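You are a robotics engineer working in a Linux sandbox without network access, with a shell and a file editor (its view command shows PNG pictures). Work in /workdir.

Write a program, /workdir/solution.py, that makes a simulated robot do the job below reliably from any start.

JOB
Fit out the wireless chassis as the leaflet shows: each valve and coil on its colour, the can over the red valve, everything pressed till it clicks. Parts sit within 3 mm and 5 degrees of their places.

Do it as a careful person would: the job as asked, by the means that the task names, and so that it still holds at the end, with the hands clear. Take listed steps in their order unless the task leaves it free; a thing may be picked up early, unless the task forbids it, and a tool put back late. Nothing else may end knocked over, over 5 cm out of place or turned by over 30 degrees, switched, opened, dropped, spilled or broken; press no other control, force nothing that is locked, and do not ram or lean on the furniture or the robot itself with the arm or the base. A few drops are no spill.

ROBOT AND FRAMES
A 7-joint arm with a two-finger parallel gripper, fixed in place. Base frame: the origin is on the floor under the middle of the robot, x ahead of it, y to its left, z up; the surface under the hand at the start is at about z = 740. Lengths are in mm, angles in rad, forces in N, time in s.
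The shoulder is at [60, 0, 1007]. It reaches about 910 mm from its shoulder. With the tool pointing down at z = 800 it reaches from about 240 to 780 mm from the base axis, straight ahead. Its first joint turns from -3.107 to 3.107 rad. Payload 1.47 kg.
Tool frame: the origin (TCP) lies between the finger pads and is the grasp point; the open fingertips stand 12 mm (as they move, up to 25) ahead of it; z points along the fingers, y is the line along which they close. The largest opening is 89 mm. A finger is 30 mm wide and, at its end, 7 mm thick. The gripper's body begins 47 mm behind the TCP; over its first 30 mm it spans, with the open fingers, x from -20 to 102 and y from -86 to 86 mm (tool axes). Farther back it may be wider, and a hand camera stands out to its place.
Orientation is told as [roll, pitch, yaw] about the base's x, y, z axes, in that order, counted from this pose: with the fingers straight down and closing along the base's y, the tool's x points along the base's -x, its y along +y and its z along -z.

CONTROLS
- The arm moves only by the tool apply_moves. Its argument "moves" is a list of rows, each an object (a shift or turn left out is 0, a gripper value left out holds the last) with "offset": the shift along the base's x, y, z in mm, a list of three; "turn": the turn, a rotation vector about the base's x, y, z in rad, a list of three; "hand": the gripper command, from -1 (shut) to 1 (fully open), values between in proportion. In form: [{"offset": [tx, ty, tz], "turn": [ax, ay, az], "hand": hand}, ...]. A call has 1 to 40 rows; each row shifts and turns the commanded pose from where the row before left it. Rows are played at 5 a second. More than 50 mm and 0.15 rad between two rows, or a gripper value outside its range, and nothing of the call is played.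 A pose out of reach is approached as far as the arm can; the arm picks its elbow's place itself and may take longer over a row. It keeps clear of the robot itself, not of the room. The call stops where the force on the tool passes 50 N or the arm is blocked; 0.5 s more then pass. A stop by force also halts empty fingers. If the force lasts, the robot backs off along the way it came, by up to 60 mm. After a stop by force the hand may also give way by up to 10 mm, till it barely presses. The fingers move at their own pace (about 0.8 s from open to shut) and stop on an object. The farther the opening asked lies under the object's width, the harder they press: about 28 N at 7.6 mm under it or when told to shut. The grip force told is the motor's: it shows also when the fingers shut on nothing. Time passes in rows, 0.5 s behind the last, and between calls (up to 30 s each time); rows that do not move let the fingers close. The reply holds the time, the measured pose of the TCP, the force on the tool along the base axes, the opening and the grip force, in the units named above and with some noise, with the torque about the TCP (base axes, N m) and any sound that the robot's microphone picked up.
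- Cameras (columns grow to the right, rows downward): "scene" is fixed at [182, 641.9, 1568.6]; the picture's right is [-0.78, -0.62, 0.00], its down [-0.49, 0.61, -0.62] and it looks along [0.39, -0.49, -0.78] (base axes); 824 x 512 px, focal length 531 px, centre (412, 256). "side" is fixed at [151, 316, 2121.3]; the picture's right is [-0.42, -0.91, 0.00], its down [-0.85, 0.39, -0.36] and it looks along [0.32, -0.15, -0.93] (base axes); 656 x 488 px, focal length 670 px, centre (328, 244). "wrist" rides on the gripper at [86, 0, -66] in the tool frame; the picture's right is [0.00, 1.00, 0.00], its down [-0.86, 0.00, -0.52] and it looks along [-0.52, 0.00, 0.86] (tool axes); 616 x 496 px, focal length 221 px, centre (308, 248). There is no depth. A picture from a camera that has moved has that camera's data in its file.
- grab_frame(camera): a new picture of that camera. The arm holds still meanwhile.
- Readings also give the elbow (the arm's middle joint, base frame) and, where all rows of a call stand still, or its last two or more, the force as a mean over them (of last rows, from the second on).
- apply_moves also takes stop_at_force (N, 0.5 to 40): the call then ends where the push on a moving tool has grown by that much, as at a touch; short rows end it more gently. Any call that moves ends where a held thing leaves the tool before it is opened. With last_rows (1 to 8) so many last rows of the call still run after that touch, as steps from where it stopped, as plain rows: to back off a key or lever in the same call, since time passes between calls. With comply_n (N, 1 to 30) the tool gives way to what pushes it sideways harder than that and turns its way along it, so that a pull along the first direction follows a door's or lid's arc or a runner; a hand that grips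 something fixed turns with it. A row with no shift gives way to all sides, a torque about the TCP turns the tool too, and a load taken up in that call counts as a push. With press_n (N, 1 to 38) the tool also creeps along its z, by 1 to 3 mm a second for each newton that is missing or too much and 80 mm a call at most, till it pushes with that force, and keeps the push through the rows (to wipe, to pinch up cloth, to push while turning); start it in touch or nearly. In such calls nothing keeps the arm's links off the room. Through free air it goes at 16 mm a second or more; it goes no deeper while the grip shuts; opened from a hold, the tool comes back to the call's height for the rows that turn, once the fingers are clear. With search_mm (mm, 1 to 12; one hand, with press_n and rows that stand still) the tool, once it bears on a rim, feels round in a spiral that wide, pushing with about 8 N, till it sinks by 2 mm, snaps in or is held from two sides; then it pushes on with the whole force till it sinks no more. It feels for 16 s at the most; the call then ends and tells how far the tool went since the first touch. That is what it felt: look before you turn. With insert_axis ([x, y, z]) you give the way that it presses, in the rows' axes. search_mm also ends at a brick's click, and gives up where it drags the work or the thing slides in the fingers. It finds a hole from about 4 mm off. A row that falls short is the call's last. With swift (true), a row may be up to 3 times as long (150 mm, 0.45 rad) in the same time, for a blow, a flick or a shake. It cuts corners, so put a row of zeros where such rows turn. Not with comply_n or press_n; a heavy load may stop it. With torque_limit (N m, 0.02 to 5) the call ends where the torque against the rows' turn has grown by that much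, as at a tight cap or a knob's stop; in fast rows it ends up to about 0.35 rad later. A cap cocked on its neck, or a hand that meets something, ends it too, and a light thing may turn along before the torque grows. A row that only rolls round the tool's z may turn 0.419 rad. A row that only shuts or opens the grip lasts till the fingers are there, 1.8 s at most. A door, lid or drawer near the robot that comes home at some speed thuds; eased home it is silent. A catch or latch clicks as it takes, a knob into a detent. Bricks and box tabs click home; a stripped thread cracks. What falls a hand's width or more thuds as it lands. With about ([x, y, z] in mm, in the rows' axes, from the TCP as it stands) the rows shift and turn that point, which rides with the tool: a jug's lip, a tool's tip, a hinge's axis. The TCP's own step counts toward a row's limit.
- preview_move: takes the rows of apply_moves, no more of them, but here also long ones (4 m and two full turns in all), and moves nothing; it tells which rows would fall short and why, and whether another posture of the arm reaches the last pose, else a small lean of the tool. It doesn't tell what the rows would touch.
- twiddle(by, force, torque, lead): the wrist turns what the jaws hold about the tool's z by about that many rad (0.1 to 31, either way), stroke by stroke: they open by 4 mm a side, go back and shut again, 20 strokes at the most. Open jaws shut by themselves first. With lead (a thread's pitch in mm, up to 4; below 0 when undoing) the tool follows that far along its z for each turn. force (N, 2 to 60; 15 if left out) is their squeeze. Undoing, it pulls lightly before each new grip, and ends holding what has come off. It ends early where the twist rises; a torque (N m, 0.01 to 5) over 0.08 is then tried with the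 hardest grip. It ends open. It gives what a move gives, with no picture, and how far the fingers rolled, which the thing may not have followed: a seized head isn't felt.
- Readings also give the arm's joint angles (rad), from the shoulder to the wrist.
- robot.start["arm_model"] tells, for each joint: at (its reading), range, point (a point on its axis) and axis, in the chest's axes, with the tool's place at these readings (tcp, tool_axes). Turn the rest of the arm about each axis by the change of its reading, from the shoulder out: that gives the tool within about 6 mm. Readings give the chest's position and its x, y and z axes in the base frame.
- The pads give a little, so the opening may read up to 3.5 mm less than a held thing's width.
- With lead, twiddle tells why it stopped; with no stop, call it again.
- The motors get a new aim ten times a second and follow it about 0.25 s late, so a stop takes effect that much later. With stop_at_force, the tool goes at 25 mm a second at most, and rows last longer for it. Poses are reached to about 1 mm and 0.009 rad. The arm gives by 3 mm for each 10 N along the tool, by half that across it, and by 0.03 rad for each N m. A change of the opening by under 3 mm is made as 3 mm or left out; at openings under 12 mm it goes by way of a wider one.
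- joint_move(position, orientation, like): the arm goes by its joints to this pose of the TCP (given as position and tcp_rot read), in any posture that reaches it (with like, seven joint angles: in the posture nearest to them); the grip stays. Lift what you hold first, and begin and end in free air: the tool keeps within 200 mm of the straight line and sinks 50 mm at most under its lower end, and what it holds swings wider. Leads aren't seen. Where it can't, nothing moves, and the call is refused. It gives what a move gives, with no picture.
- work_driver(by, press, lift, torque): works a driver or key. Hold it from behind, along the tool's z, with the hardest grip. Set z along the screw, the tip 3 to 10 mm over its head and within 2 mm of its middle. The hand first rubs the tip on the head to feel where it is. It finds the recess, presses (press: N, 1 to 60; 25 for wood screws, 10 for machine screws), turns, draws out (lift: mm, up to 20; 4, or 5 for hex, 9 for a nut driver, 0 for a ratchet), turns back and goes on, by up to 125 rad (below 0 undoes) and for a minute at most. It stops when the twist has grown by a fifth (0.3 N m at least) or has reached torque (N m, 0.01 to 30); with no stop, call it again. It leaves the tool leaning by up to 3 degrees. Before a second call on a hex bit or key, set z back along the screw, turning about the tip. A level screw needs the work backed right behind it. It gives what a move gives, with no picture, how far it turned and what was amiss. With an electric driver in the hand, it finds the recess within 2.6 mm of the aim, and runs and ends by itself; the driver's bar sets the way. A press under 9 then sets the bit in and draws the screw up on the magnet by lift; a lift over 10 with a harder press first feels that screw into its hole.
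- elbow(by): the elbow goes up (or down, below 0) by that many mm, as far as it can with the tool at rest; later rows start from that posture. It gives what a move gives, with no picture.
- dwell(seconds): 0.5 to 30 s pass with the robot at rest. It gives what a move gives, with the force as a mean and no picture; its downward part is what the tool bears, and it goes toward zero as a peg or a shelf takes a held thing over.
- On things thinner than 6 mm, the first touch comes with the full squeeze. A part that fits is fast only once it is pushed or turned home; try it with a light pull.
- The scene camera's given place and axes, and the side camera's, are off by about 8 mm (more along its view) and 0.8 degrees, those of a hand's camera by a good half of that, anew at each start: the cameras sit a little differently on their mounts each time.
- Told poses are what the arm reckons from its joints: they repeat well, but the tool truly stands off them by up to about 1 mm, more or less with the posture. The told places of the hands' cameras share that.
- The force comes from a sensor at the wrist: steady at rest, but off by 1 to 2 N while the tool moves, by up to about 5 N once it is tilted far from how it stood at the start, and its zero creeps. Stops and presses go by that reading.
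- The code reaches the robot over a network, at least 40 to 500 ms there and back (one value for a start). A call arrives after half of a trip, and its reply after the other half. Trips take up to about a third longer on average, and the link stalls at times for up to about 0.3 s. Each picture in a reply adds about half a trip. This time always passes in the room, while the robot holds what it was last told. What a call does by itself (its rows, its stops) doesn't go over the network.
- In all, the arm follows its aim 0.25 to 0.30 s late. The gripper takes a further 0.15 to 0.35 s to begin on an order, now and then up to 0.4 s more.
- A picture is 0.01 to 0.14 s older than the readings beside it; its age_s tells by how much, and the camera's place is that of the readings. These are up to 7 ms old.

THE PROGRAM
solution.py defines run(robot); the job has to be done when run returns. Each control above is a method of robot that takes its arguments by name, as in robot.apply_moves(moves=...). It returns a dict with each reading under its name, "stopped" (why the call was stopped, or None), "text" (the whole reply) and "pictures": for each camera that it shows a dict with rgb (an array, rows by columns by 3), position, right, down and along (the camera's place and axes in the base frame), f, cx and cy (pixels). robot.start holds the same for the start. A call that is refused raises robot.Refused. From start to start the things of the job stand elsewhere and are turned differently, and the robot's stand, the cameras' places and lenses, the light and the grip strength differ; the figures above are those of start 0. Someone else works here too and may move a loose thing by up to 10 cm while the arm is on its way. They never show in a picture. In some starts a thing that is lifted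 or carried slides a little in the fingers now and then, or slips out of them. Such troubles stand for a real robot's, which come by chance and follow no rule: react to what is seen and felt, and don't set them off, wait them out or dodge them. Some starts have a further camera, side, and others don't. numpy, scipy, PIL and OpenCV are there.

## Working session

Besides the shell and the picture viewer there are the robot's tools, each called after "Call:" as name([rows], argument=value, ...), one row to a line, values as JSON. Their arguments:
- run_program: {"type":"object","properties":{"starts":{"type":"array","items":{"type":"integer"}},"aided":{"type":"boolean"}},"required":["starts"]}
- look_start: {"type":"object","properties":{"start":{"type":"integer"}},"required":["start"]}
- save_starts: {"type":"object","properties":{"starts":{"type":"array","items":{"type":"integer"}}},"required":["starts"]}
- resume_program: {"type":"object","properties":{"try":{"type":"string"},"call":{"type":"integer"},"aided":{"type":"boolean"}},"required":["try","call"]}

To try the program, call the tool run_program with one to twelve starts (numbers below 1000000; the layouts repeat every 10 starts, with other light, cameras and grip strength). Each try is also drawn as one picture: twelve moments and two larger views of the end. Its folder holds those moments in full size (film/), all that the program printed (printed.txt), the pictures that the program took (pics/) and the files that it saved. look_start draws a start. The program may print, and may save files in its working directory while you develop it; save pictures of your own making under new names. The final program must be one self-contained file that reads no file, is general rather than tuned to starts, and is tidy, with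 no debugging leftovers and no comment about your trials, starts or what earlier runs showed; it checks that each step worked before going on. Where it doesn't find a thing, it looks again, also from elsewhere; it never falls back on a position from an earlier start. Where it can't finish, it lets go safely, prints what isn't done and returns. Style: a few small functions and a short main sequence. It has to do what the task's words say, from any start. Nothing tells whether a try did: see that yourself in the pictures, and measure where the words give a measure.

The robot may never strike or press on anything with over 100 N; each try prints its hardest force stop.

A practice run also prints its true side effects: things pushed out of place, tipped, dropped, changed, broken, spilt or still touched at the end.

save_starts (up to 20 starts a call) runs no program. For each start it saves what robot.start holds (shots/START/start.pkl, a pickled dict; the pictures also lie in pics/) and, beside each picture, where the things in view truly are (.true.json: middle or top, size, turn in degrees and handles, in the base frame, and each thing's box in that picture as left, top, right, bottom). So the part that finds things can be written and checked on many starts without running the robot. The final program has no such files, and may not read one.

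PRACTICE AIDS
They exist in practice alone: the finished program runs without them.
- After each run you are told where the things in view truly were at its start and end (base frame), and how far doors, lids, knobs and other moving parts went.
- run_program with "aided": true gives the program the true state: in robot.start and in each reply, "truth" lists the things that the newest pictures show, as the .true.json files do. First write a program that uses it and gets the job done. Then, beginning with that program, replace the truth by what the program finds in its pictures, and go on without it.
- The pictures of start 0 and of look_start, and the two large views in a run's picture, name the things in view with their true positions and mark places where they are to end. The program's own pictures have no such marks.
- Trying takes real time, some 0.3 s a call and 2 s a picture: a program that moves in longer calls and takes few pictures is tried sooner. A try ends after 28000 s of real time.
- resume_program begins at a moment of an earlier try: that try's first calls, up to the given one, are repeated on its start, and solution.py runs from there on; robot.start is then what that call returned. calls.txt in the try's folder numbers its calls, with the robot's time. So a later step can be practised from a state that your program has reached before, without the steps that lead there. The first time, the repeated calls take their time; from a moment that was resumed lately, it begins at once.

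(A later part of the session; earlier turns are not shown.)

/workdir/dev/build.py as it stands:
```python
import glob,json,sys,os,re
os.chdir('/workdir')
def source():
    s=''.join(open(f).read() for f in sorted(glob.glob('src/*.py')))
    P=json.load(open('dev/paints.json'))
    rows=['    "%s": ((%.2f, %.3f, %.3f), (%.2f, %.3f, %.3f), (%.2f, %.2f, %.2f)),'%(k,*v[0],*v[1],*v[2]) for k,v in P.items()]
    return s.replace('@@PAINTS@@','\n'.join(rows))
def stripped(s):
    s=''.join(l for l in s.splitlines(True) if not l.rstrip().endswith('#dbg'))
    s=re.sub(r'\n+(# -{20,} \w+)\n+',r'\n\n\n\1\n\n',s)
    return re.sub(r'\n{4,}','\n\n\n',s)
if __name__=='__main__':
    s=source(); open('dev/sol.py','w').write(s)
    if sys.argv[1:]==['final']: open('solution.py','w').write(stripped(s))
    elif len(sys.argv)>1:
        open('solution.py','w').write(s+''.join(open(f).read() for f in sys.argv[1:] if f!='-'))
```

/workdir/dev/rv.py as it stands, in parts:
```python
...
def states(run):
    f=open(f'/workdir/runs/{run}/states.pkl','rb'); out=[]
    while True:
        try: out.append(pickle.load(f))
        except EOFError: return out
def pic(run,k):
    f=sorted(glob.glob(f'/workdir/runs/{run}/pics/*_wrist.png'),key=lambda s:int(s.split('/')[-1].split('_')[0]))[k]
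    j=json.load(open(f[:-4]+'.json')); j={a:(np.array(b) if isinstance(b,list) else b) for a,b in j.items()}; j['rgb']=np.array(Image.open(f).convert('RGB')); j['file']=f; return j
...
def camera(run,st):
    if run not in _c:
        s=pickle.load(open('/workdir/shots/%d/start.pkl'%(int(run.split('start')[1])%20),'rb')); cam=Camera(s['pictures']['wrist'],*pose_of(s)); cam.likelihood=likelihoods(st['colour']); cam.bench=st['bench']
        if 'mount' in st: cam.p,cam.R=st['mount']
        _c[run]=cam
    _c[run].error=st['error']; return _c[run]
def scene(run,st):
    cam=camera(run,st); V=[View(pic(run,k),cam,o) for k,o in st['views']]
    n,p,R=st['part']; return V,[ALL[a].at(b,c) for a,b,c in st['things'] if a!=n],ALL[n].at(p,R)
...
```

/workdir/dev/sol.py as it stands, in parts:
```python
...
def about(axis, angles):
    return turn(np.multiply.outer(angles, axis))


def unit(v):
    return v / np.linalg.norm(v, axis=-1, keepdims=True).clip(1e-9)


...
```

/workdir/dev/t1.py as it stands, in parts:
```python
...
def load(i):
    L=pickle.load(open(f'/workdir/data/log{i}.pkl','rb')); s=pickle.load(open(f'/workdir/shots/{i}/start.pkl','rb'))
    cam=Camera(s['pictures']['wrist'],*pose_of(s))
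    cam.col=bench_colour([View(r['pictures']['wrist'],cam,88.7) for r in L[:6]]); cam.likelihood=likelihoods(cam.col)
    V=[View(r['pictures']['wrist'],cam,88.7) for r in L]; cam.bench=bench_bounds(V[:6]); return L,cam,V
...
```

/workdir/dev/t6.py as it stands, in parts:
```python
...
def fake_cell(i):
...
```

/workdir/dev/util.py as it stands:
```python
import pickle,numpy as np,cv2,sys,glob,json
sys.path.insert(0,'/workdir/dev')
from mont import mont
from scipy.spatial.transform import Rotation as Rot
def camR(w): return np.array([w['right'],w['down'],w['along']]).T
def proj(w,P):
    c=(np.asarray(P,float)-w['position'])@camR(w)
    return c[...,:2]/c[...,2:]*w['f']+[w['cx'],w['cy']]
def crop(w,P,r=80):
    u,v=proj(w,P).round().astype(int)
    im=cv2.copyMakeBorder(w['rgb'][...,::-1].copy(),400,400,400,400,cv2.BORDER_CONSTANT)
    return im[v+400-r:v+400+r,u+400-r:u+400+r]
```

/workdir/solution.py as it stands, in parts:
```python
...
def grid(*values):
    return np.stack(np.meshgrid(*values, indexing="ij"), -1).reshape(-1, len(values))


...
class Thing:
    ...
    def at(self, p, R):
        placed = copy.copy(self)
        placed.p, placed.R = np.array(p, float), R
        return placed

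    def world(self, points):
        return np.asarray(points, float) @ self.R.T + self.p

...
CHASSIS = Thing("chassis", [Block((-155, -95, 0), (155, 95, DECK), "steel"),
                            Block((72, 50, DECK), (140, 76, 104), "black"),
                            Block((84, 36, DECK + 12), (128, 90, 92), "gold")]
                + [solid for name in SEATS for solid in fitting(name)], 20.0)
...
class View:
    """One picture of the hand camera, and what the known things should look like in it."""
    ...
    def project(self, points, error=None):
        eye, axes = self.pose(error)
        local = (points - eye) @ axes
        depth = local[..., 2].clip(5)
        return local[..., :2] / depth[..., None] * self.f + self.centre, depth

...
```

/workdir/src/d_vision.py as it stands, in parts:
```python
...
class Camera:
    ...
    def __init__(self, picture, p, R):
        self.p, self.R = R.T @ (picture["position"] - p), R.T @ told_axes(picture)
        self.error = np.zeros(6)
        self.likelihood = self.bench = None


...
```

Call:
run_program(starts=[50,51,52,53,54,55,56,57,58,59])

```text
start 50: the program ran to its end; ended at 1008 s after 549 calls; force stops 1, the hardest at 50 N; side effects: none; picture: runs/015_start50/film.png
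truly, at the start (base frame, mm): wireless chassis middle [563.0, 57.0, 792.0], turned -90.0 degrees; red radio valve middle [593.0, -338.0, 789.0], turned -167.0 degrees; gold radio valve middle [427.0, -161.0, 755.0], turned -56.0 degrees; grey radio valve middle [761.0, -49.0, 755.0], turned -85.0 degrees; large glass valve middle [733.0, -138.0, 759.0], turned -31.0 degrees; slim glass valve middle [602.0, -246.0, 759.0], turned 52.0 degrees; green tuning coil middle [705.0, 298.0, 755.0], turned 78.0 degrees; orange tuning coil middle [664.0, 507.0, 755.0], turned -7.0 degrees; small control knob middle [462.0, 511.0, 750.0], turned -66.0 degrees; large control knob middle [747.0, 45.0, 750.0], turned -159.0 degrees; small control knob middle [420.0, 131.0, 750.0], turned 121.0 degrees; screening can middle [595.0, 436.0, 762.0], turned -11.0 degrees
truly, at the end (base frame, mm): wireless chassis middle [563.0, 57.0, 792.0], turned -90.0 degrees; red radio valve middle [566.0, 175.0, 825.0], turned -72.0 degrees; gold radio valve middle [624.0, 108.0, 825.0], turned 66.0 degrees; grey radio valve middle [560.0, 103.0, 825.0], turned 106.0 degrees; large glass valve middle [559.0, 27.0, 831.0], turned -66.0 degrees; slim glass valve middle [555.0, -51.0, 828.0], turned -161.0 degrees; green tuning coil middle [628.0, 176.0, 811.0], turned 116.0 degrees; orange tuning coil middle [625.0, 38.0, 806.0], turned -179.0 degrees; small control knob middle [499.0, -43.0, 796.0], turned -109.0 degrees; large control knob middle [499.0, 57.0, 796.0], turned 157.0 degrees; small control knob middle [498.0, 157.0, 796.0], turned 111.0 degrees; screening can middle [566.0, 175.0, 824.0], turned -26.0 degrees; wireless leaflet middle [938.0, 12.0, 873.0], turned -96.0 degrees
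Setback: the other small knob does not sit in the fingers as it should.
All parts are pressed home.

start 51: the program ran to its end; ended at 1333 s after 747 calls; force stops 0; side effects: none; picture: runs/015_start51/film.png
truly, at the start (base frame, mm): wireless chassis middle [507.0, 10.0, 792.0], turned -161.0 degrees; red radio valve middle [720.0, -246.0, 755.0], turned -158.0 degrees; gold radio valve middle [505.0, -356.0, 755.0], turned -150.0 degrees; grey radio valve middle [736.0, -172.0, 755.0], turned -65.0 degrees; large glass valve middle [732.0, -315.0, 759.0], turned -10.0 degrees; slim glass valve middle [636.0, -401.0, 754.0], turned 0.0 degrees; green tuning coil middle [606.0, 241.0, 755.0], turned 134.0 degrees; orange tuning coil middle [654.0, 394.0, 755.0], turned 66.0 degrees; small control knob middle [585.0, 428.0, 750.0], turned 96.0 degrees; large control knob middle [711.0, 196.0, 750.0], turned 34.0 degrees; small control knob middle [756.0, 263.0, 750.0], turned 133.0 degrees; screening can middle [409.0, 318.0, 762.0], turned 4.0 degrees
truly, at the end (base frame, mm): wireless chassis middle [507.0, 10.0, 792.0], turned -161.0 degrees; red radio valve middle [620.0, 44.0, 825.0], turned 132.0 degrees; gold radio valve middle [574.0, -33.0, 825.0], turned 176.0 degrees; grey radio valve middle [550.0, 27.0, 825.0], turned 138.0 degrees; large glass valve middle [477.0, 4.0, 831.0], turned -92.0 degrees; slim glass valve middle [402.0, -17.0, 828.0], turned -170.0 degrees; green tuning coil middle [640.0, -14.0, 811.0], turned 164.0 degrees; orange tuning coil middle [508.0, -55.0, 806.0], turned 55.0 degrees; small control knob middle [391.0, 39.0, 796.0], turned 147.0 degrees; large control knob middle [486.0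, 71.0, 796.0], turned 89.0 degrees; small control knob middle [581.0, 103.0, 796.0], turned 164.0 degrees; screening can middle [620.0, 44.0, 824.0], turned -37.0 degrees; wireless leaflet middle [926.0, 124.0, 873.0], turned -100.0 degrees; valve rack middle [618.0, -280.0, 748.0], turned -90.0 degrees
Setback: the small knob slipped out of the fingers.
Setback: the large valve does not go onto its fitting.
Setback: the arm found no way there.
All parts are pressed home.

start 52: the program ran to its end; ended at 1141 s after 589 calls; force stops 0; side effects: none; picture: runs/015_start52/film.png
truly, at the start (base frame, mm): wireless chassis middle [525.0, 118.0, 792.0], turned 3.0 degrees; red radio valve middle [623.0, -64.0, 755.0], turned -128.0 degrees; gold radio valve middle [497.0, -54.0, 755.0], turned -60.0 degrees; grey radio valve middle [599.0, -385.0, 755.0], turned -101.0 degrees; large glass valve middle [504.0, -148.0, 759.0], turned -75.0 degrees; slim glass valve middle [706.0, -383.0, 754.0], turned -79.0 degrees; green tuning coil middle [523.0, 426.0, 755.0], turned -11.0 degrees; orange tuning coil middle [794.0, 431.0, 755.0], turned -172.0 degrees; small control knob middle [776.0, 273.0, 750.0], turned -83.0 degrees; large control knob middle [574.0, 313.0, 750.0], turned 136.0 degrees; small control knob middle [691.0, 345.0, 750.0], turned -101.0 degrees; screening can middle [374.0, 304.0, 762.0], turned 88.0 degrees; valve rack middle [612.0, -250.0, 748.0], turned -90.0 degrees; wireless leaflet middle [901.0, -14.0, 873.0], turned -77.0 degrees
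truly, at the end (base frame, mm): wireless chassis middle [525.0, 118.0, 792.0], turned 3.0 degrees; red radio valve middle [407.0, 116.0, 825.0], turned -114.0 degrees; gold radio valve middle [472.0, 177.0, 825.0], turned -115.0 degrees; grey radio valve middle [479.0, 113.0, 825.0], turned 175.0 degrees; large glass valve middle [555.0, 115.0, 831.0], turned -95.0 degrees; slim glass valve middle [633.0, 115.0, 828.0], turned 79.0 degrees; green tuning coil middle [404.0, 178.0, 811.0], turned -94.0 degrees; orange tuning coil middle [542.0, 181.0, 806.0], turned 100.0 degrees; small control knob middle [628.0, 58.0, 796.0], turned -88.0 degrees; large control knob middle [528.0, 54.0, 796.0], turned 81.0 degrees; small control knob middle [428.0, 49.0, 796.0], turned -146.0 degrees; screening can middle [407.0, 116.0, 824.0], turned 84.0 degrees
All parts are pressed home.

start 53: the program ran to its end; ended at 1094 s after 576 calls; force stops 0; side effects: none; picture: runs/015_start53/film.png
truly, at the start (base frame, mm): wireless chassis middle [542.0, 16.0, 792.0], turned 100.0 degrees; red radio valve middle [528.0, -490.0, 755.0], turned 71.0 degrees; gold radio valve middle [515.0, -187.0, 755.0], turned -122.0 degrees; grey radio valve middle [477.0, -406.0, 765.0], turned -155.0 degrees; large glass valve middle [713.0, -243.0, 759.0], turned 43.0 degrees; slim glass valve middle [403.0, -322.0, 754.0], turned -92.0 degrees; green tuning coil middle [727.0, -44.0, 755.0], turned -19.0 degrees; orange tuning coil middle [518.0, 445.0, 755.0], turned -76.0 degrees; small control knob middle [719.0, 37.0, 750.0], turned -58.0 degrees; large control knob middle [739.0, 124.0, 750.0], turned -160.0 degrees; small control knob middle [513.0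, 219.0, 750.0], turned -121.0 degrees; screening can middle [803.0, 332.0, 762.0], turned 150.0 degrees
truly, at the end (base frame, mm): wireless chassis middle [541.0, 16.0, 792.0], turned 100.0 degrees; red radio valve middle [557.0, -101.0, 825.0], turned -149.0 degrees; gold radio valve middle [489.0, -44.0, 825.0], turned -122.0 degrees; grey radio valve middle [551.0, -29.0, 825.0], turned 178.0 degrees; large glass valve middle [540.0, 47.0, 831.0], turned 173.0 degrees; slim glass valve middle [531.0, 124.0, 828.0], turned -94.0 degrees; green tuning coil middle [496.0, -111.0, 811.0], turned 130.0 degrees; orange tuning coil middle [477.0, 25.0, 806.0], turned -105.0 degrees; small control knob middle [621.0, -71.0, 796.0], turned -87.0 degrees; large control knob middle [604.0, 27.0, 796.0], turned -125.0 degrees; small control knob middle [587.0, 126.0, 796.0], turned -131.0 degrees; screening can middle [557.0, -101.0, 824.0], turned 1.0 degrees; valve rack middle [507.0, -330.0, 748.0], turned -94.0 degrees; wireless leaflet middle [913.0, -110.0, 873.0], turned -80.0 degrees
All parts are pressed home.

start 54: the program ran to its end; ended at 1248 s after 638 calls; force stops 0; side effects: none; picture: runs/015_start54/film.png
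truly, at the start (base frame, mm): wireless chassis middle [456.0, -7.0, 792.0], turned 9.0 degrees; red radio valve middle [504.0, -278.0, 755.0], turned -150.0 degrees; gold radio valve middle [642.0, -418.0, 755.0], turned -174.0 degrees; grey radio valve middle [693.0, -156.0, 755.0], turned -4.0 degrees; large glass valve middle [530.0, -403.0, 759.0], turned -72.0 degrees; slim glass valve middle [725.0, -42.0, 754.0], turned -43.0 degrees; green tuning coil middle [681.0, 76.0, 755.0], turned -59.0 degrees; orange tuning coil middle [737.0, 330.0, 755.0], turned -134.0 degrees; small control knob middle [719.0, 158.0, 750.0], turned 40.0 degrees; large control knob middle [483.0, 493.0, 750.0], turned 35.0 degrees; small control knob middle [614.0, 248.0, 750.0], turned -176.0 degrees; screening can middle [418.0, 201.0, 762.0], turned 58.0 degrees
truly, at the end (base frame, mm): wireless chassis middle [456.0, -7.0, 792.0], turned 9.0 degrees; red radio valve middle [339.0, -22.0, 825.0], turned 93.0 degrees; gold radio valve middle [397.0, 46.0, 825.0], turned -121.0 degrees; grey radio valve middle [411.0, -16.0, 825.0], turned -146.0 degrees; large glass valve middle [486.0, -6.0, 831.0], turned -55.0 degrees; slim glass valve middle [564.0, 3.0, 828.0], turned 65.0 degrees; green tuning coil middle [329.0, 39.0, 811.0], turned 174.0 degrees; orange tuning coil middle [466.0, 58.0, 806.0], turned -94.0 degrees; small control knob middle [565.0, -54.0, 796.0], turned 65.0 degrees; large control knob middle [466.0, -70.0, 796.0], turned -35.0 degrees; small control knob middle [368.0, -86.0, 796.0], turned 107.0 degrees; screening can middle [339.0, -22.0, 824.0], turned 35.0 degrees
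Setback: the small knob slipped out of the fingers.
Setback: the fingers did not close on the green coil as they should.
All parts are pressed home.

start 55: the program ran to its end; ended at 1067 s after 574 calls; force stops 0; side effects: none; picture: runs/015_start55/film.png
truly, at the start (base frame, mm): wireless chassis middle [429.0, 23.0, 792.0], turned -81.0 degrees; red radio valve middle [477.0, -293.0, 755.0], turned 88.0 degrees; gold radio valve middle [749.0, -238.0, 755.0], turned -13.0 degrees; grey radio valve middle [576.0, -433.0, 755.0], turned -155.0 degrees; large glass valve middle [682.0, -80.0, 759.0], turned 48.0 degrees; slim glass valve middle [454.0, -190.0, 754.0], turned 80.0 degrees; green tuning coil middle [656.0, 97.0, 755.0], turned 162.0 degrees; orange tuning coil middle [747.0, 237.0, 755.0], turned 46.0 degrees; small control knob middle [662.0, 26.0, 750.0], turned -64.0 degrees; large control knob middle [833.0, 353.0, 750.0], turned 72.0 degrees; small control knob middle [758.0, 134.0, 750.0], turned 76.0 degrees; screening can middle [452.0, 306.0, 762.0], turned 47.0 degrees; valve rack middle [612.0, -300.0, 748.0], turned -90.0 degrees
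truly, at the end (base frame, mm): wireless chassis middle [429.0, 23.0, 792.0], turned -81.0 degrees; red radio valve middle [414.0, 140.0, 825.0], turned -119.0 degrees; gold radio valve middle [482.0, 82.0, 825.0], turned 108.0 degrees; grey radio valve middle [420.0, 68.0, 825.0], turned -125.0 degrees; large glass valve middle [430.0, -8.0, 831.0], turned 46.0 degrees; slim glass valve middle [439.0, -85.0, 828.0], turned -69.0 degrees; green tuning coil middle [475.0, 150.0, 811.0], turned 105.0 degrees; orange tuning coil middle [494.0, 13.0, 806.0], turned 29.0 degrees; small control knob middle [350.0, 111.0, 796.0], turned 12.0 degrees; large control knob middle [366.0, 12.0, 796.0], turned -59.0 degrees; small control knob middle [383.0, -86.0, 796.0], turned 131.0 degrees; screening can middle [414.0, 140.0, 824.0], turned 106.0 degrees
All parts are pressed home.

start 56: the program ran to its end; ended at 1273 s after 602 calls; force stops 0; side effects: none; picture: runs/015_start56/film.png
truly, at the start (base frame, mm): wireless chassis middle [480.0, 62.0, 792.0], turned 17.0 degrees; red radio valve middle [558.0, -172.0, 766.0], turned -172.0 degrees; gold radio valve middle [599.0, -381.0, 755.0], turned -176.0 degrees; grey radio valve middle [652.0, -400.0, 755.0], turned 50.0 degrees; large glass valve middle [433.0, -182.0, 759.0], turned -75.0 degrees; slim glass valve middle [717.0, -97.0, 754.0], turned 165.0 degrees; green tuning coil middle [418.0, 272.0, 755.0], turned 83.0 degrees; orange tuning coil middle [527.0, 293.0, 755.0], turned 30.0 degrees; small control knob middle [425.0, 353.0, 750.0], turned -95.0 degrees; large control knob middle [739.0, 60.0, 750.0], turned 14.0 degrees; small control knob middle [660.0, 439.0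, 750.0], turned 13.0 degrees; screening can middle [615.0, 572.0, 762.0], turned -143.0 degrees; valve rack middle [538.0, -206.0, 748.0], turned -104.0 degrees
truly, at the end (base frame, mm): wireless chassis middle [479.0, 62.0, 792.0], turned 17.0 degrees; red radio valve middle [366.0, 30.0, 825.0], turned 160.0 degrees; gold radio valve middle [413.0, 106.0, 825.0], turned -148.0 degrees; grey radio valve middle [436.0, 46.0, 825.0], turned -137.0 degrees; large glass valve middle [509.0, 67.0, 831.0], turned 64.0 degrees; slim glass valve middle [585.0, 86.0, 828.0], turned -54.0 degrees; green tuning coil middle [347.0, 90.0, 811.0], turned 37.0 degrees; orange tuning coil middle [480.0, 127.0, 806.0], turned -45.0 degrees; small control knob middle [594.0, 30.0, 796.0], turned -118.0 degrees; large control knob middle [498.0, 0.0, 796.0], turned 69.0 degrees; small control knob middle [403.0, -29.0, 796.0], turned 8.0 degrees; screening can middle [366.0, 30.0, 824.0], turned -106.0 degrees; valve rack middle [536.0, -207.0, 748.0], turned -105.0 degrees
All parts are pressed home.

start 57: the program ran to its end; ended at 1050 s after 600 calls; force stops 0; side effects: none; picture: runs/015_start57/film.png
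truly, at the start (base frame, mm): wireless chassis middle [499.0, -14.0, 792.0], turned -3.0 degrees; red radio valve middle [474.0, -340.0, 755.0], turned 118.0 degrees; gold radio valve middle [709.0, -403.0, 755.0], turned -57.0 degrees; grey radio valve middle [750.0, -114.0, 755.0], turned -147.0 degrees; large glass valve middle [741.0, -279.0, 759.0], turned -84.0 degrees; slim glass valve middle [648.0, -162.0, 754.0], turned 180.0 degrees; green tuning coil middle [627.0, 421.0, 755.0], turned -165.0 degrees; orange tuning coil middle [785.0, 386.0, 755.0], turned 148.0 degrees; small control knob middle [390.0, 274.0, 750.0], turned -86.0 degrees; large control knob middle [620.0, 305.0, 750.0], turned -104.0 degrees; small control knob middle [484.0, 314.0, 750.0], turned -67.0 degrees; screening can middle [383.0, 193.0, 762.0], turned -73.0 degrees
truly, at the end (base frame, mm): wireless chassis middle [499.0, -14.0, 792.0], turned -3.0 degrees; red radio valve middle [381.0, -4.0, 825.0], turned -61.0 degrees; gold radio valve middle [452.0, 51.0, 825.0], turned 31.0 degrees; grey radio valve middle [453.0, -14.0, 825.0], turned 95.0 degrees; large glass valve middle [528.0, -19.0, 831.0], turned -75.0 degrees; slim glass valve middle [606.0, -27.0, 828.0], turned 136.0 degrees; green tuning coil middle [384.0, 58.0, 811.0], turned 40.0 degrees; orange tuning coil middle [522.0, 47.0, 806.0], turned 83.0 degrees; small control knob middle [595.0, -83.0, 796.0], turned -152.0 degrees; large control knob middle [495.0, -78.0, 796.0], turned -100.0 degrees; small control knob middle [395.0, -73.0, 796.0], turned -72.0 degrees; screening can middle [381.0, -4.0, 824.0], turned -26.0 degrees; valve rack middle [609.0, -291.0, 748.0], turned -101.0 degrees
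Setback: the can has moved.
All parts are pressed home.

start 58: the program ran to its end; ended at 1105 s after 612 calls; force stops 0; side effects: none; picture: runs/015_start58/film.png
truly, at the start (base frame, mm): wireless chassis middle [483.0, 128.0, 792.0], turned -178.0 degrees; red radio valve middle [488.0, -105.0, 755.0], turned 116.0 degrees; gold radio valve middle [755.0, -124.0, 755.0], turned 51.0 degrees; grey radio valve middle [700.0, -258.0, 755.0], turned -95.0 degrees; large glass valve middle [601.0, -258.0, 769.0], turned -140.0 degrees; slim glass valve middle [746.0, -37.0, 754.0], turned -119.0 degrees; green tuning coil middle [736.0, 74.0, 755.0], turned 21.0 degrees; orange tuning coil middle [452.0, 265.0, 755.0], turned -18.0 degrees; small control knob middle [584.0, 322.0, 750.0], turned -31.0 degrees; large control knob middle [719.0, 190.0, 750.0], turned -135.0 degrees; small control knob middle [696.0, 434.0, 750.0], turned -89.0 degrees; screening can middle [696.0, 317.0, 762.0], turned -128.0 degrees
truly, at the end (base frame, mm): wireless chassis middle [483.0, 128.0, 792.0], turned -178.0 degrees; red radio valve middle [601.0, 128.0, 825.0], turned -31.0 degrees; gold radio valve middle [535.0, 68.0, 825.0], turned 136.0 degrees; grey radio valve middle [529.0, 132.0, 825.0], turned -19.0 degrees; large glass valve middle [453.0, 132.0, 831.0], turned 149.0 degrees; slim glass valve middle [375.0, 133.0, 828.0], turned -130.0 degrees; green tuning coil middle [603.0, 66.0, 811.0], turned 71.0 degrees; orange tuning coil middle [465.0, 66.0, 806.0], turned -67.0 degrees; small control knob middle [581.0, 195.0, 796.0], turned -57.0 degrees; large control knob middle [481.0, 192.0, 796.0], turned -110.0 degrees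; small control knob middle [381.0, 189.0, 796.0], turned -144.0 degrees; screening can middle [601.0, 128.0, 824.0], turned -166.0 degrees; wireless leaflet middle [927.0, 10.0, 873.0], turned -95.0 degrees; valve rack middle [611.0, -199.0, 748.0], turned -91.0 degrees
Setback: the fingers did not close on the grey valve as they should.
All parts are pressed home.

start 59: the program ran to its end; ended at 1301 s after 649 calls; force stops 0; side effects: none; picture: runs/015_start59/film.png
truly, at the start (base frame, mm): wireless chassis middle [465.0, 36.0, 792.0], turned -52.0 degrees; red radio valve middle [730.0, -315.0, 755.0], turned -54.0 degrees; gold radio valve middle [740.0, -242.0, 755.0], turned -21.0 degrees; grey radio valve middle [445.0, -400.0, 755.0], turned -85.0 degrees; large glass valve middle [438.0, -238.0, 759.0], turned -115.0 degrees; slim glass valve middle [704.0, 72.0, 754.0], turned -68.0 degrees; green tuning coil middle [565.0, 315.0, 755.0], turned -58.0 degrees; orange tuning coil middle [610.0, 447.0, 755.0], turned 84.0 degrees; small control knob middle [393.0, 367.0, 750.0], turned 136.0 degrees; large control knob middle [663.0, 254.0, 750.0], turned 7.0 degrees; small control knob middle [658.0, 546.0, 750.0], turned 173.0 degrees; screening can middle [471.0, 463.0, 762.0], turned 1.0 degrees
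truly, at the end (base frame, mm): wireless chassis middle [465.0, 36.0, 792.0], turned -52.0 degrees; red radio valve middle [396.0, 132.0, 825.0], turned 141.0 degrees; gold radio valve middle [483.0, 114.0, 825.0], turned 140.0 degrees; grey radio valve middle [435.0, 71.0, 825.0], turned 88.0 degrees; large glass valve middle [480.0, 10.0, 831.0], turned -64.0 degrees; slim glass valve middle [525.0, -54.0, 828.0], turned 89.0 degrees; green tuning coil middle [445.0, 170.0, 811.0], turned -16.0 degrees; orange tuning coil middle [526.0, 58.0, 806.0], turned -140.0 degrees; small control knob middle [476.0, -82.0, 796.0], turned 95.0 degrees; large control knob middle [415.0, -3.0, 796.0], turned 52.0 degrees; small control knob middle [353.0, 76.0, 796.0], turned -150.0 degrees; screening can middle [396.0, 132.0, 824.0], turned 58.0 degrees
Setback: the other small knob does not sit in the fingers as it should.
Setback: the fingers did not close on the can as they should.
All parts are pressed home.
```

```bash
cd /workdir; cp solution.py dev/attic/solution_015.py; cd dev; export OMP_NUM_THREADS=1; cat > seats.py <<'E'
from rv import *
import cv2
tiles=[]; leaf=[]
for s in range(40,50):
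    run=f'014_start{s}'; st=[x for x in states(run) if x['tag']=='survey'][0]; cam=camera(run,st)
    T={a:(b,c) for a,b,c in st['things']}; ch=CHASSIS.at(*T['chassis'])
    v=View(pic(run,9),cam,89)
    g=grid(np.arange(-160,160,1.0),np.arange(100,-100,-1.0),[46.0]); px=v.project(ch.world(g))[0].reshape(320,200,2).swapaxes(0,1).astype(np.float32)
    tiles.append(cv2.remap(v.rgb,px[...,0],px[...,1],cv2.INTER_LINEAR))
im=np.vstack([np.hstack(tiles[k:k+4]+[np.zeros_like(tiles[0])]*(4-len(tiles[k:k+4]))) for k in (0,4,8)])
Image.fromarray(im.clip(0,255).astype(np.uint8)).save('v/a.png')
E
python3 seats.py
```

```text
(no output)
```

View /workdir/dev/v/a.png

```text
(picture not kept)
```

View /workdir/runs/015_start51/film.png

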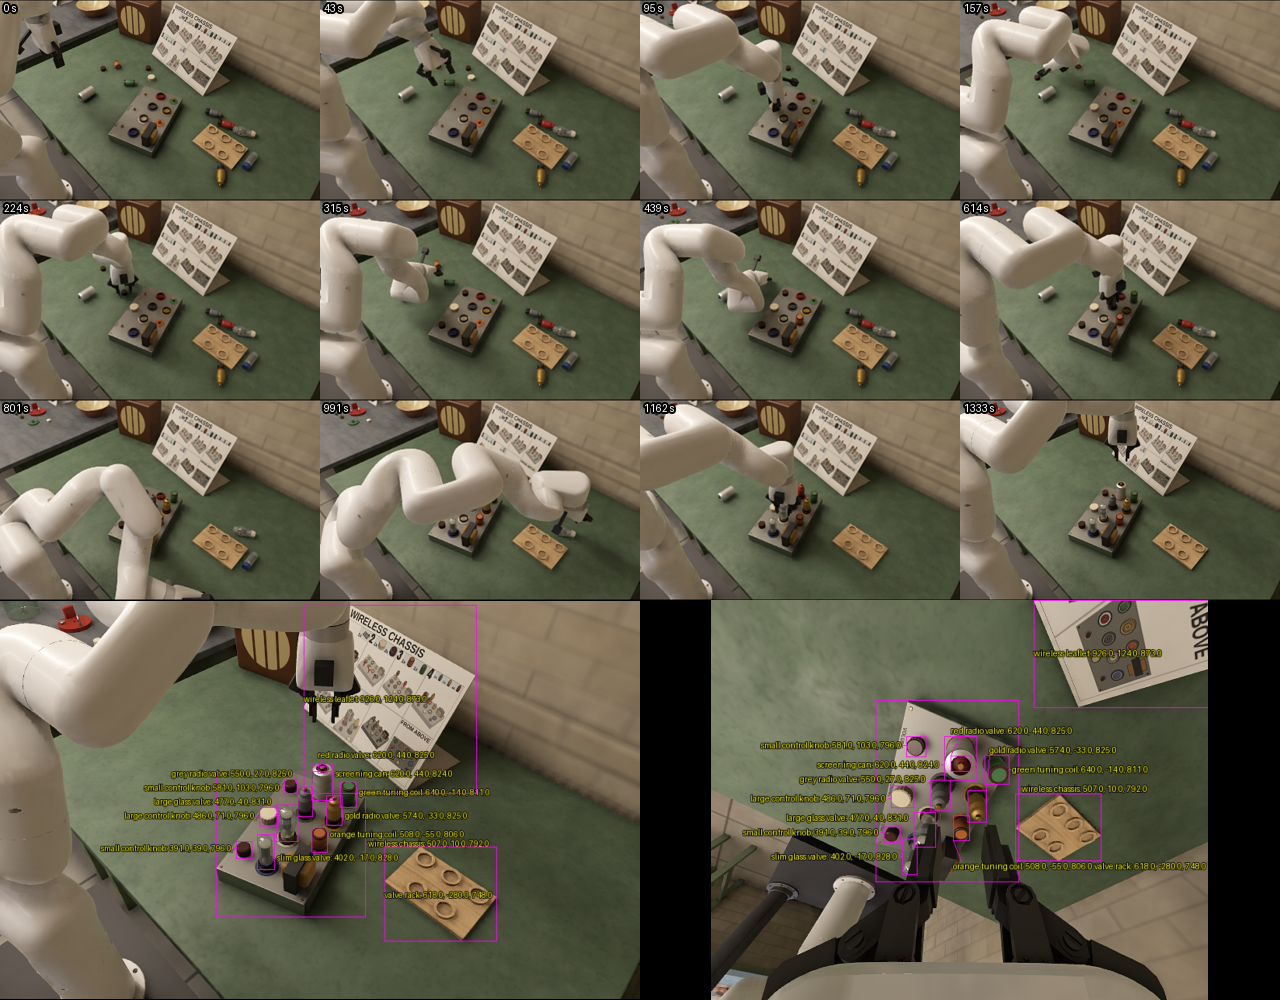

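```bash
cd /workdir/dev; export OMP_NUM_THREADS=1; cat > leaf.py <<'E'
from rv import *
import cv2
tiles=[]
for s in range(10,20):
    f=glob.glob(f'/workdir/shots/{s}/pics/*scene.png')[0]; j=json.load(open(f[:-4]+'.true.json')); j=j if isinstance(j,list) else j['things']
    t=[t for t in j if 'leaflet' in t['name']]
    if not t:
        from t6 import fake_cell
        L=fake_cell(s).fixtures['leaflet']; c=L.p+133*Z; yaw=np.arctan2(L.R[1,0],L.R[0,0])
    else: c=np.array(t[0]['centre']); yaw=np.radians(t[0]['yaw'])
    k=json.load(open(f[:-4]+'.json')); R=about(Z,yaw)
    g=grid(np.linspace(-235,235,420),np.linspace(165,-165,250)); P=c+R@np.array([0,-35,0])+g[:,:1]*R[:,0]+g[:,1:]*(R@unit(np.array([0,.36,1])))
    d=P-k['position']; z=d@k['along']; px=np.stack([d@k['right']/z*k['f']+k['cx'],d@k['down']/z*k['f']+k['cy']],-1).reshape(420,250,2).swapaxes(0,1).astype(np.float32)
    tiles.append(cv2.remap(np.array(Image.open(f).convert('RGB')),px[...,0],px[...,1],cv2.INTER_CUBIC))
im=np.vstack([np.hstack(tiles[k:k+3]+[np.zeros_like(tiles[0])]*(3-len(tiles[k:k+3]))) for k in (0,3,6,9)])
Image.fromarray(im).save('v/a.png')
E
python3 leaf.py
```

```text
(no output)
```

View /workdir/dev/v/a.png

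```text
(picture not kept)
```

```bash
cd /workdir; python3 dev/build.py -; python3 -c "import solution"; rm -f log.txt
```

```text
(no output)
```

Call:
run_program(starts=[50,51,59,61,71,62,63,67], aided=true)

```text
start 50: the program ran to its end; ended at 984 s after 530 calls; force stops 0; side effects: none; picture: runs/016_start50/film.png
truly, at the start (base frame, mm): wireless chassis middle [563.0, 57.0, 792.0], turned -90.0 degrees; red radio valve middle [593.0, -338.0, 789.0], turned -167.0 degrees; gold radio valve middle [427.0, -161.0, 755.0], turned -56.0 degrees; grey radio valve middle [761.0, -49.0, 755.0], turned -85.0 degrees; large glass valve middle [733.0, -138.0, 759.0], turned -31.0 degrees; slim glass valve middle [602.0, -246.0, 759.0], turned 52.0 degrees; green tuning coil middle [705.0, 298.0, 755.0], turned 78.0 degrees; orange tuning coil middle [664.0, 507.0, 755.0], turned -7.0 degrees; small control knob middle [462.0, 511.0, 750.0], turned -66.0 degrees; large control knob middle [747.0, 45.0, 750.0], turned -159.0 degrees; small control knob middle [420.0, 131.0, 750.0], turned 121.0 degrees; screening can middle [595.0, 436.0, 762.0], turned -11.0 degrees
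truly, at the end (base frame, mm): wireless chassis middle [563.0, 57.0, 792.0], turned -90.0 degrees; red radio valve middle [566.0, 175.0, 825.0], turned -73.0 degrees; gold radio valve middle [624.0, 108.0, 825.0], turned -27.0 degrees; grey radio valve middle [560.0, 103.0, 825.0], turned 74.0 degrees; large glass valve middle [559.0, 27.0, 831.0], turned -126.0 degrees; slim glass valve middle [555.0, -51.0, 828.0], turned -180.0 degrees; green tuning coil middle [628.0, 176.0, 811.0], turned 85.0 degrees; orange tuning coil middle [625.0, 38.0, 806.0], turned 180.0 degrees; small control knob middle [499.0, -43.0, 796.0], turned -80.0 degrees; large control knob middle [499.0, 57.0, 796.0], turned -89.0 degrees; small control knob middle [498.0, 157.0, 796.0], turned 98.0 degrees; screening can middle [566.0, 175.0, 824.0], turned -15.0 degrees; wireless leaflet middle [938.0, 12.0, 873.0], turned -96.0 degrees
All parts are pressed home.

start 51: the program ran to its end; ended at 1160 s after 639 calls; force stops 0; side effects: none; picture: runs/016_start51/film.png
truly, at the start (base frame, mm): wireless chassis middle [507.0, 10.0, 792.0], turned -161.0 degrees; red radio valve middle [720.0, -246.0, 755.0], turned -158.0 degrees; gold radio valve middle [505.0, -356.0, 755.0], turned -150.0 degrees; grey radio valve middle [736.0, -172.0, 755.0], turned -65.0 degrees; large glass valve middle [732.0, -315.0, 759.0], turned -10.0 degrees; slim glass valve middle [636.0, -401.0, 754.0], turned 0.0 degrees; green tuning coil middle [606.0, 241.0, 755.0], turned 134.0 degrees; orange tuning coil middle [654.0, 394.0, 755.0], turned 66.0 degrees; small control knob middle [585.0, 428.0, 750.0], turned 96.0 degrees; large control knob middle [711.0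, 196.0, 750.0], turned 34.0 degrees; small control knob middle [756.0, 263.0, 750.0], turned 133.0 degrees; screening can middle [409.0, 318.0, 762.0], turned 4.0 degrees
truly, at the end (base frame, mm): wireless chassis middle [507.0, 10.0, 792.0], turned -161.0 degrees; red radio valve middle [620.0, 44.0, 825.0], turned 133.0 degrees; gold radio valve middle [574.0, -33.0, 825.0], turned 169.0 degrees; grey radio valve middle [550.0, 27.0, 825.0], turned 136.0 degrees; large glass valve middle [477.0, 4.0, 831.0], turned 14.0 degrees; slim glass valve middle [402.0, -17.0, 828.0], turned 164.0 degrees; green tuning coil middle [640.0, -14.0, 811.0], turned -157.0 degrees; orange tuning coil middle [508.0, -55.0, 806.0], turned 54.0 degrees; small control knob middle [391.0, 39.0, 796.0], turned 148.0 degrees; large control knob middle [486.0, 71.0, 796.0], turned -2.0 degrees; small control knob middle [581.0, 103.0, 796.0], turned 10.0 degrees; screening can middle [620.0, 44.0, 824.0], turned -143.0 degrees; wireless leaflet middle [926.0, 124.0, 873.0], turned -100.0 degrees; valve rack middle [618.0, -280.0, 748.0], turned -90.0 degrees
Setback: the small knob slipped out of the fingers.
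All parts are pressed home.

start 59: the program ran to its end; ended at 1339 s after 666 calls; force stops 0; side effects: none; picture: runs/016_start59/film.png
truly, at the start (base frame, mm): wireless chassis middle [465.0, 36.0, 792.0], turned -52.0 degrees; red radio valve middle [730.0, -315.0, 755.0], turned -54.0 degrees; gold radio valve middle [740.0, -242.0, 755.0], turned -21.0 degrees; grey radio valve middle [445.0, -400.0, 755.0], turned -85.0 degrees; large glass valve middle [438.0, -238.0, 759.0], turned -115.0 degrees; slim glass valve middle [704.0, 72.0, 754.0], turned -68.0 degrees; green tuning coil middle [565.0, 315.0, 755.0], turned -58.0 degrees; orange tuning coil middle [610.0, 447.0, 755.0], turned 84.0 degrees; small control knob middle [393.0, 367.0, 750.0], turned 136.0 degrees; large control knob middle [663.0, 254.0, 750.0], turned 7.0 degrees; small control knob middle [658.0, 546.0, 750.0], turned 173.0 degrees; screening can middle [471.0, 463.0, 762.0], turned 1.0 degrees
truly, at the end (base frame, mm): wireless chassis middle [465.0, 36.0, 792.0], turned -52.0 degrees; red radio valve middle [396.0, 131.0, 825.0], turned 119.0 degrees; gold radio valve middle [483.0, 114.0, 825.0], turned 135.0 degrees; grey radio valve middle [435.0, 71.0, 825.0], turned -28.0 degrees; large glass valve middle [480.0, 10.0, 831.0], turned -53.0 degrees; slim glass valve middle [525.0, -54.0, 828.0], turned 120.0 degrees; green tuning coil middle [445.0, 170.0, 811.0], turned -105.0 degrees; orange tuning coil middle [526.0, 58.0, 806.0], turned -133.0 degrees; small control knob middle [476.0, -82.0, 796.0], turned 45.0 degrees; large control knob middle [415.0, -3.0, 796.0], turned 52.0 degrees; small control knob middle [353.0,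 75.0, 796.0], turned 169.0 degrees; screening can middle [396.0, 131.0, 824.0], turned -44.0 degrees
Setback: the other small knob does not sit in the fingers as it should.
All parts are pressed home.

start 61: the program ran to its end; ended at 1342 s after 745 calls; force stops 0; side effects: none; picture: runs/016_start61/film.png
truly, at the start (base frame, mm): wireless chassis middle [507.0, 10.0, 792.0], turned -161.0 degrees; red radio valve middle [720.0, -246.0, 755.0], turned -158.0 degrees; gold radio valve middle [505.0, -356.0, 755.0], turned -150.0 degrees; grey radio valve middle [736.0, -172.0, 755.0], turned -65.0 degrees; large glass valve middle [732.0, -315.0, 759.0], turned -10.0 degrees; slim glass valve middle [636.0, -401.0, 754.0], turned 0.0 degrees; green tuning coil middle [606.0, 241.0, 755.0], turned 134.0 degrees; orange tuning coil middle [654.0, 394.0, 755.0], turned 66.0 degrees; small control knob middle [585.0, 428.0, 750.0], turned 96.0 degrees; large control knob middle [711.0, 196.0, 750.0], turned 34.0 degrees; small control knob middle [756.0, 263.0, 750.0], turned 133.0 degrees; screening can middle [409.0, 318.0, 762.0], turned 4.0 degrees
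truly, at the end (base frame, mm): wireless chassis middle [507.0, 10.0, 792.0], turned -161.0 degrees; red radio valve middle [620.0, 44.0, 825.0], turned 152.0 degrees; gold radio valve middle [574.0, -33.0, 825.0], turned 155.0 degrees; grey radio valve middle [550.0, 27.0, 825.0], turned -172.0 degrees; large glass valve middle [477.0, 4.0, 831.0], turned -145.0 degrees; slim glass valve middle [402.0, -17.0, 828.0], turned -112.0 degrees; green tuning coil middle [640.0, -14.0, 811.0], turned -156.0 degrees; orange tuning coil middle [508.0, -55.0, 806.0], turned 40.0 degrees; small control knob middle [391.0, 39.0, 796.0], turned -51.0 degrees; large control knob middle [486.0, 71.0, 796.0], turned 90.0 degrees; small control knob middle [581.0, 103.0, 796.0], turned 101.0 degrees; screening can middle [620.0, 44.0, 824.0], turned -106.0 degrees; wireless leaflet middle [926.0, 124.0, 873.0], turned -100.0 degrees; valve rack middle [618.0, -280.0, 748.0], turned -90.0 degrees
Setback: the other small knob slipped out of the fingers.
Setback: the fingers did not close on the other small knob as they should.
Setback: the fingers did not close on the other small knob as they should.
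Setback: the arm found no way there.
All parts are pressed home.

start 71: the program ran to its end; ended at 1200 s after 618 calls; force stops 0; side effects: none; picture: runs/016_start71/film.png
truly, at the start (base frame, mm): wireless chassis middle [507.0, 10.0, 792.0], turned -161.0 degrees; red radio valve middle [720.0, -246.0, 755.0], turned -158.0 degrees; gold radio valve middle [504.0, -356.0, 755.0], turned -150.0 degrees; grey radio valve middle [735.0, -172.0, 755.0], turned -66.0 degrees; large glass valve middle [732.0, -315.0, 759.0], turned -10.0 degrees; slim glass valve middle [636.0, -401.0, 754.0], turned 0.0 degrees; green tuning coil middle [606.0, 241.0, 755.0], turned 134.0 degrees; orange tuning coil middle [654.0, 394.0, 755.0], turned 66.0 degrees; small control knob middle [585.0, 427.0, 750.0], turned 96.0 degrees; large control knob middle [711.0, 195.0, 750.0], turned 34.0 degrees; small control knob middle [756.0, 263.0, 750.0], turned 133.0 degrees; screening can middle [409.0, 318.0, 762.0], turned 4.0 degrees; valve rack middle [618.0, -280.0, 748.0], turned -90.0 degrees
truly, at the end (base frame, mm): wireless chassis middle [507.0, 10.0, 792.0], turned -161.0 degrees; red radio valve middle [620.0, 44.0, 825.0], turned 132.0 degrees; gold radio valve middle [574.0, -33.0, 825.0], turned 128.0 degrees; grey radio valve middle [550.0, 27.0, 825.0], turned -172.0 degrees; large glass valve middle [477.0, 4.0, 831.0], turned -141.0 degrees; slim glass valve middle [402.0, -17.0, 828.0], turned -149.0 degrees; green tuning coil middle [640.0, -15.0, 811.0], turned 81.0 degrees; orange tuning coil middle [508.0, -55.0, 806.0], turned 120.0 degrees; small control knob middle [391.0, 38.0, 796.0], turned 67.0 degrees; large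 control knob middle [486.0, 71.0, 796.0], turned 87.0 degrees; small control knob middle [581.0, 103.0, 796.0], turned 104.0 degrees; screening can middle [620.0, 44.0, 824.0], turned -36.0 degrees; wireless leaflet middle [926.0, 124.0, 873.0], turned -100.0 degrees; valve rack middle [618.0, -280.0, 748.0], turned -90.0 degrees
All parts are pressed home.

start 62: the program ran to its end; ended at 1204 s after 607 calls; force stops 0; side effects: none; picture: runs/016_start62/film.png
truly, at the start (base frame, mm): wireless chassis middle [525.0, 117.0, 792.0], turned 3.0 degrees; red radio valve middle [623.0, -64.0, 755.0], turned -128.0 degrees; gold radio valve middle [497.0, -55.0, 755.0], turned -60.0 degrees; grey radio valve middle [599.0, -385.0, 755.0], turned -101.0 degrees; large glass valve middle [504.0, -148.0, 759.0], turned -75.0 degrees; slim glass valve middle [705.0, -383.0, 754.0], turned -79.0 degrees; green tuning coil middle [523.0, 426.0, 755.0], turned -11.0 degrees; orange tuning coil middle [794.0, 431.0, 755.0], turned -172.0 degrees; small control knob middle [776.0, 273.0, 750.0], turned -83.0 degrees; large control knob middle [575.0, 312.0, 750.0], turned 136.0 degrees; small control knob middle [691.0, 344.0, 750.0], turned -101.0 degrees; screening can middle [374.0, 304.0, 762.0], turned 88.0 degrees
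truly, at the end (base frame, mm): wireless chassis middle [525.0, 117.0, 792.0], turned 3.0 degrees; red radio valve middle [407.0, 115.0, 825.0], turned 124.0 degrees; gold radio valve middle [472.0, 176.0, 825.0], turned -116.0 degrees; grey radio valve middle [479.0, 113.0, 825.0], turned 60.0 degrees; large glass valve middle [555.0, 114.0, 831.0], turned -93.0 degrees; slim glass valve middle [633.0, 114.0, 828.0], turned -109.0 degrees; green tuning coil middle [404.0, 177.0, 811.0], turned -14.0 degrees; orange tuning coil middle [542.0, 180.0, 806.0], turned -145.0 degrees; small control knob middle [628.0, 58.0, 796.0], turned -109.0 degrees; large control knob middle [528.0, 53.0, 796.0], turned 166.0 degrees; small control knob middle [428.0, 48.0, 796.0], turned -16.0 degrees; screening can middle [407.0, 115.0, 824.0], turned 105.0 degrees
All parts are pressed home.

start 63: the program ran to its end; ended at 1178 s after 646 calls; force stops 0; side effects: none; picture: runs/016_start63/film.png
truly, at the start (base frame, mm): wireless chassis middle [542.0, 16.0, 792.0], turned 100.0 degrees; red radio valve middle [528.0, -490.0, 755.0], turned 71.0 degrees; gold radio valve middle [515.0, -187.0, 755.0], turned -122.0 degrees; grey radio valve middle [477.0, -406.0, 765.0], turned -155.0 degrees; large glass valve middle [713.0, -243.0, 759.0], turned 43.0 degrees; slim glass valve middle [403.0, -322.0, 754.0], turned -92.0 degrees; green tuning coil middle [727.0, -44.0, 755.0], turned -19.0 degrees; orange tuning coil middle [518.0, 445.0, 755.0], turned -76.0 degrees; small control knob middle [719.0, 37.0, 750.0], turned -58.0 degrees; large control knob middle [739.0, 124.0, 750.0], turned -160.0 degrees; small control knob middle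 [513.0, 219.0, 750.0], turned -121.0 degrees; screening can middle [803.0, 332.0, 762.0], turned 150.0 degrees; valve rack middle [507.0, -330.0, 748.0], turned -94.0 degrees
truly, at the end (base frame, mm): wireless chassis middle [542.0, 16.0, 792.0], turned 100.0 degrees; red radio valve middle [557.0, -101.0, 825.0], turned -179.0 degrees; gold radio valve middle [489.0, -44.0, 825.0], turned -120.0 degrees; grey radio valve middle [551.0, -29.0, 825.0], turned -179.0 degrees; large glass valve middle [541.0, 46.0, 831.0], turned -130.0 degrees; slim glass valve middle [531.0, 124.0, 828.0], turned -65.0 degrees; green tuning coil middle [496.0, -111.0, 811.0], turned -92.0 degrees; orange tuning coil middle [477.0, 25.0, 806.0], turned 167.0 degrees; small control knob middle [621.0, -72.0, 796.0], turned -97.0 degrees; large control knob middle [605.0, 27.0, 796.0], turned -125.0 degrees; small control knob middle [588.0, 125.0, 796.0], turned -142.0 degrees; screening can middle [557.0, -101.0, 824.0], turned -7.0 degrees; valve rack middle [507.0, -330.0, 748.0], turned -94.0 degrees; wireless leaflet middle [913.0, -110.0, 873.0], turned -80.0 degrees
Setback: the arm found no way there.
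Setback: the arm found no way there.
Setback: the orange coil slipped out of the fingers.
Setback: the can has moved.
All parts are pressed home.

start 67: the program ran to its end; ended at 1251 s after 614 calls; force stops 0; side effects: none; picture: runs/016_start67/film.png
truly, at the start (base frame, mm): wireless chassis middle [499.0, -14.0, 792.0], turned -3.0 degrees; red radio valve middle [474.0, -340.0, 755.0], turned 118.0 degrees; gold radio valve middle [709.0, -403.0, 755.0], turned -57.0 degrees; grey radio valve middle [750.0, -114.0, 755.0], turned -147.0 degrees; large glass valve middle [741.0, -279.0, 759.0], turned -84.0 degrees; slim glass valve middle [648.0, -162.0, 754.0], turned 180.0 degrees; green tuning coil middle [627.0, 421.0, 755.0], turned -165.0 degrees; orange tuning coil middle [785.0, 386.0, 755.0], turned 148.0 degrees; small control knob middle [390.0, 274.0, 750.0], turned -86.0 degrees; large control knob middle [620.0, 305.0, 750.0], turned -104.0 degrees; small control knob middle [484.0, 314.0, 750.0], turned -67.0 degrees; screening can middle [383.0, 193.0, 762.0], turned -73.0 degrees
truly, at the end (base frame, mm): wireless chassis middle [499.0, -14.0, 792.0], turned -3.0 degrees; red radio valve middle [381.0, -4.0, 825.0], turned -136.0 degrees; gold radio valve middle [452.0, 51.0, 825.0], turned -108.0 degrees; grey radio valve middle [453.0, -14.0, 825.0], turned 45.0 degrees; large glass valve middle [528.0, -19.0, 831.0], turned -75.0 degrees; slim glass valve middle [606.0, -27.0, 828.0], turned 95.0 degrees; green tuning coil middle [384.0, 58.0, 811.0], turned 34.0 degrees; orange tuning coil middle [522.0, 47.0, 806.0], turned -26.0 degrees; small control knob middle [595.0, -83.0, 796.0], turned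 -166.0 degrees; large control knob middle [495.0, -78.0, 796.0], turned -149.0 degrees; small control knob middle [395.0, -73.0, 796.0], turned -132.0 degrees; screening can middle [381.0, -4.0, 824.0], turned -26.0 degrees; valve rack middle [609.0, -291.0, 748.0], turned -101.0 degrees
Setback: the fingers did not close on the other small knob as they should.
All parts are pressed home.
```

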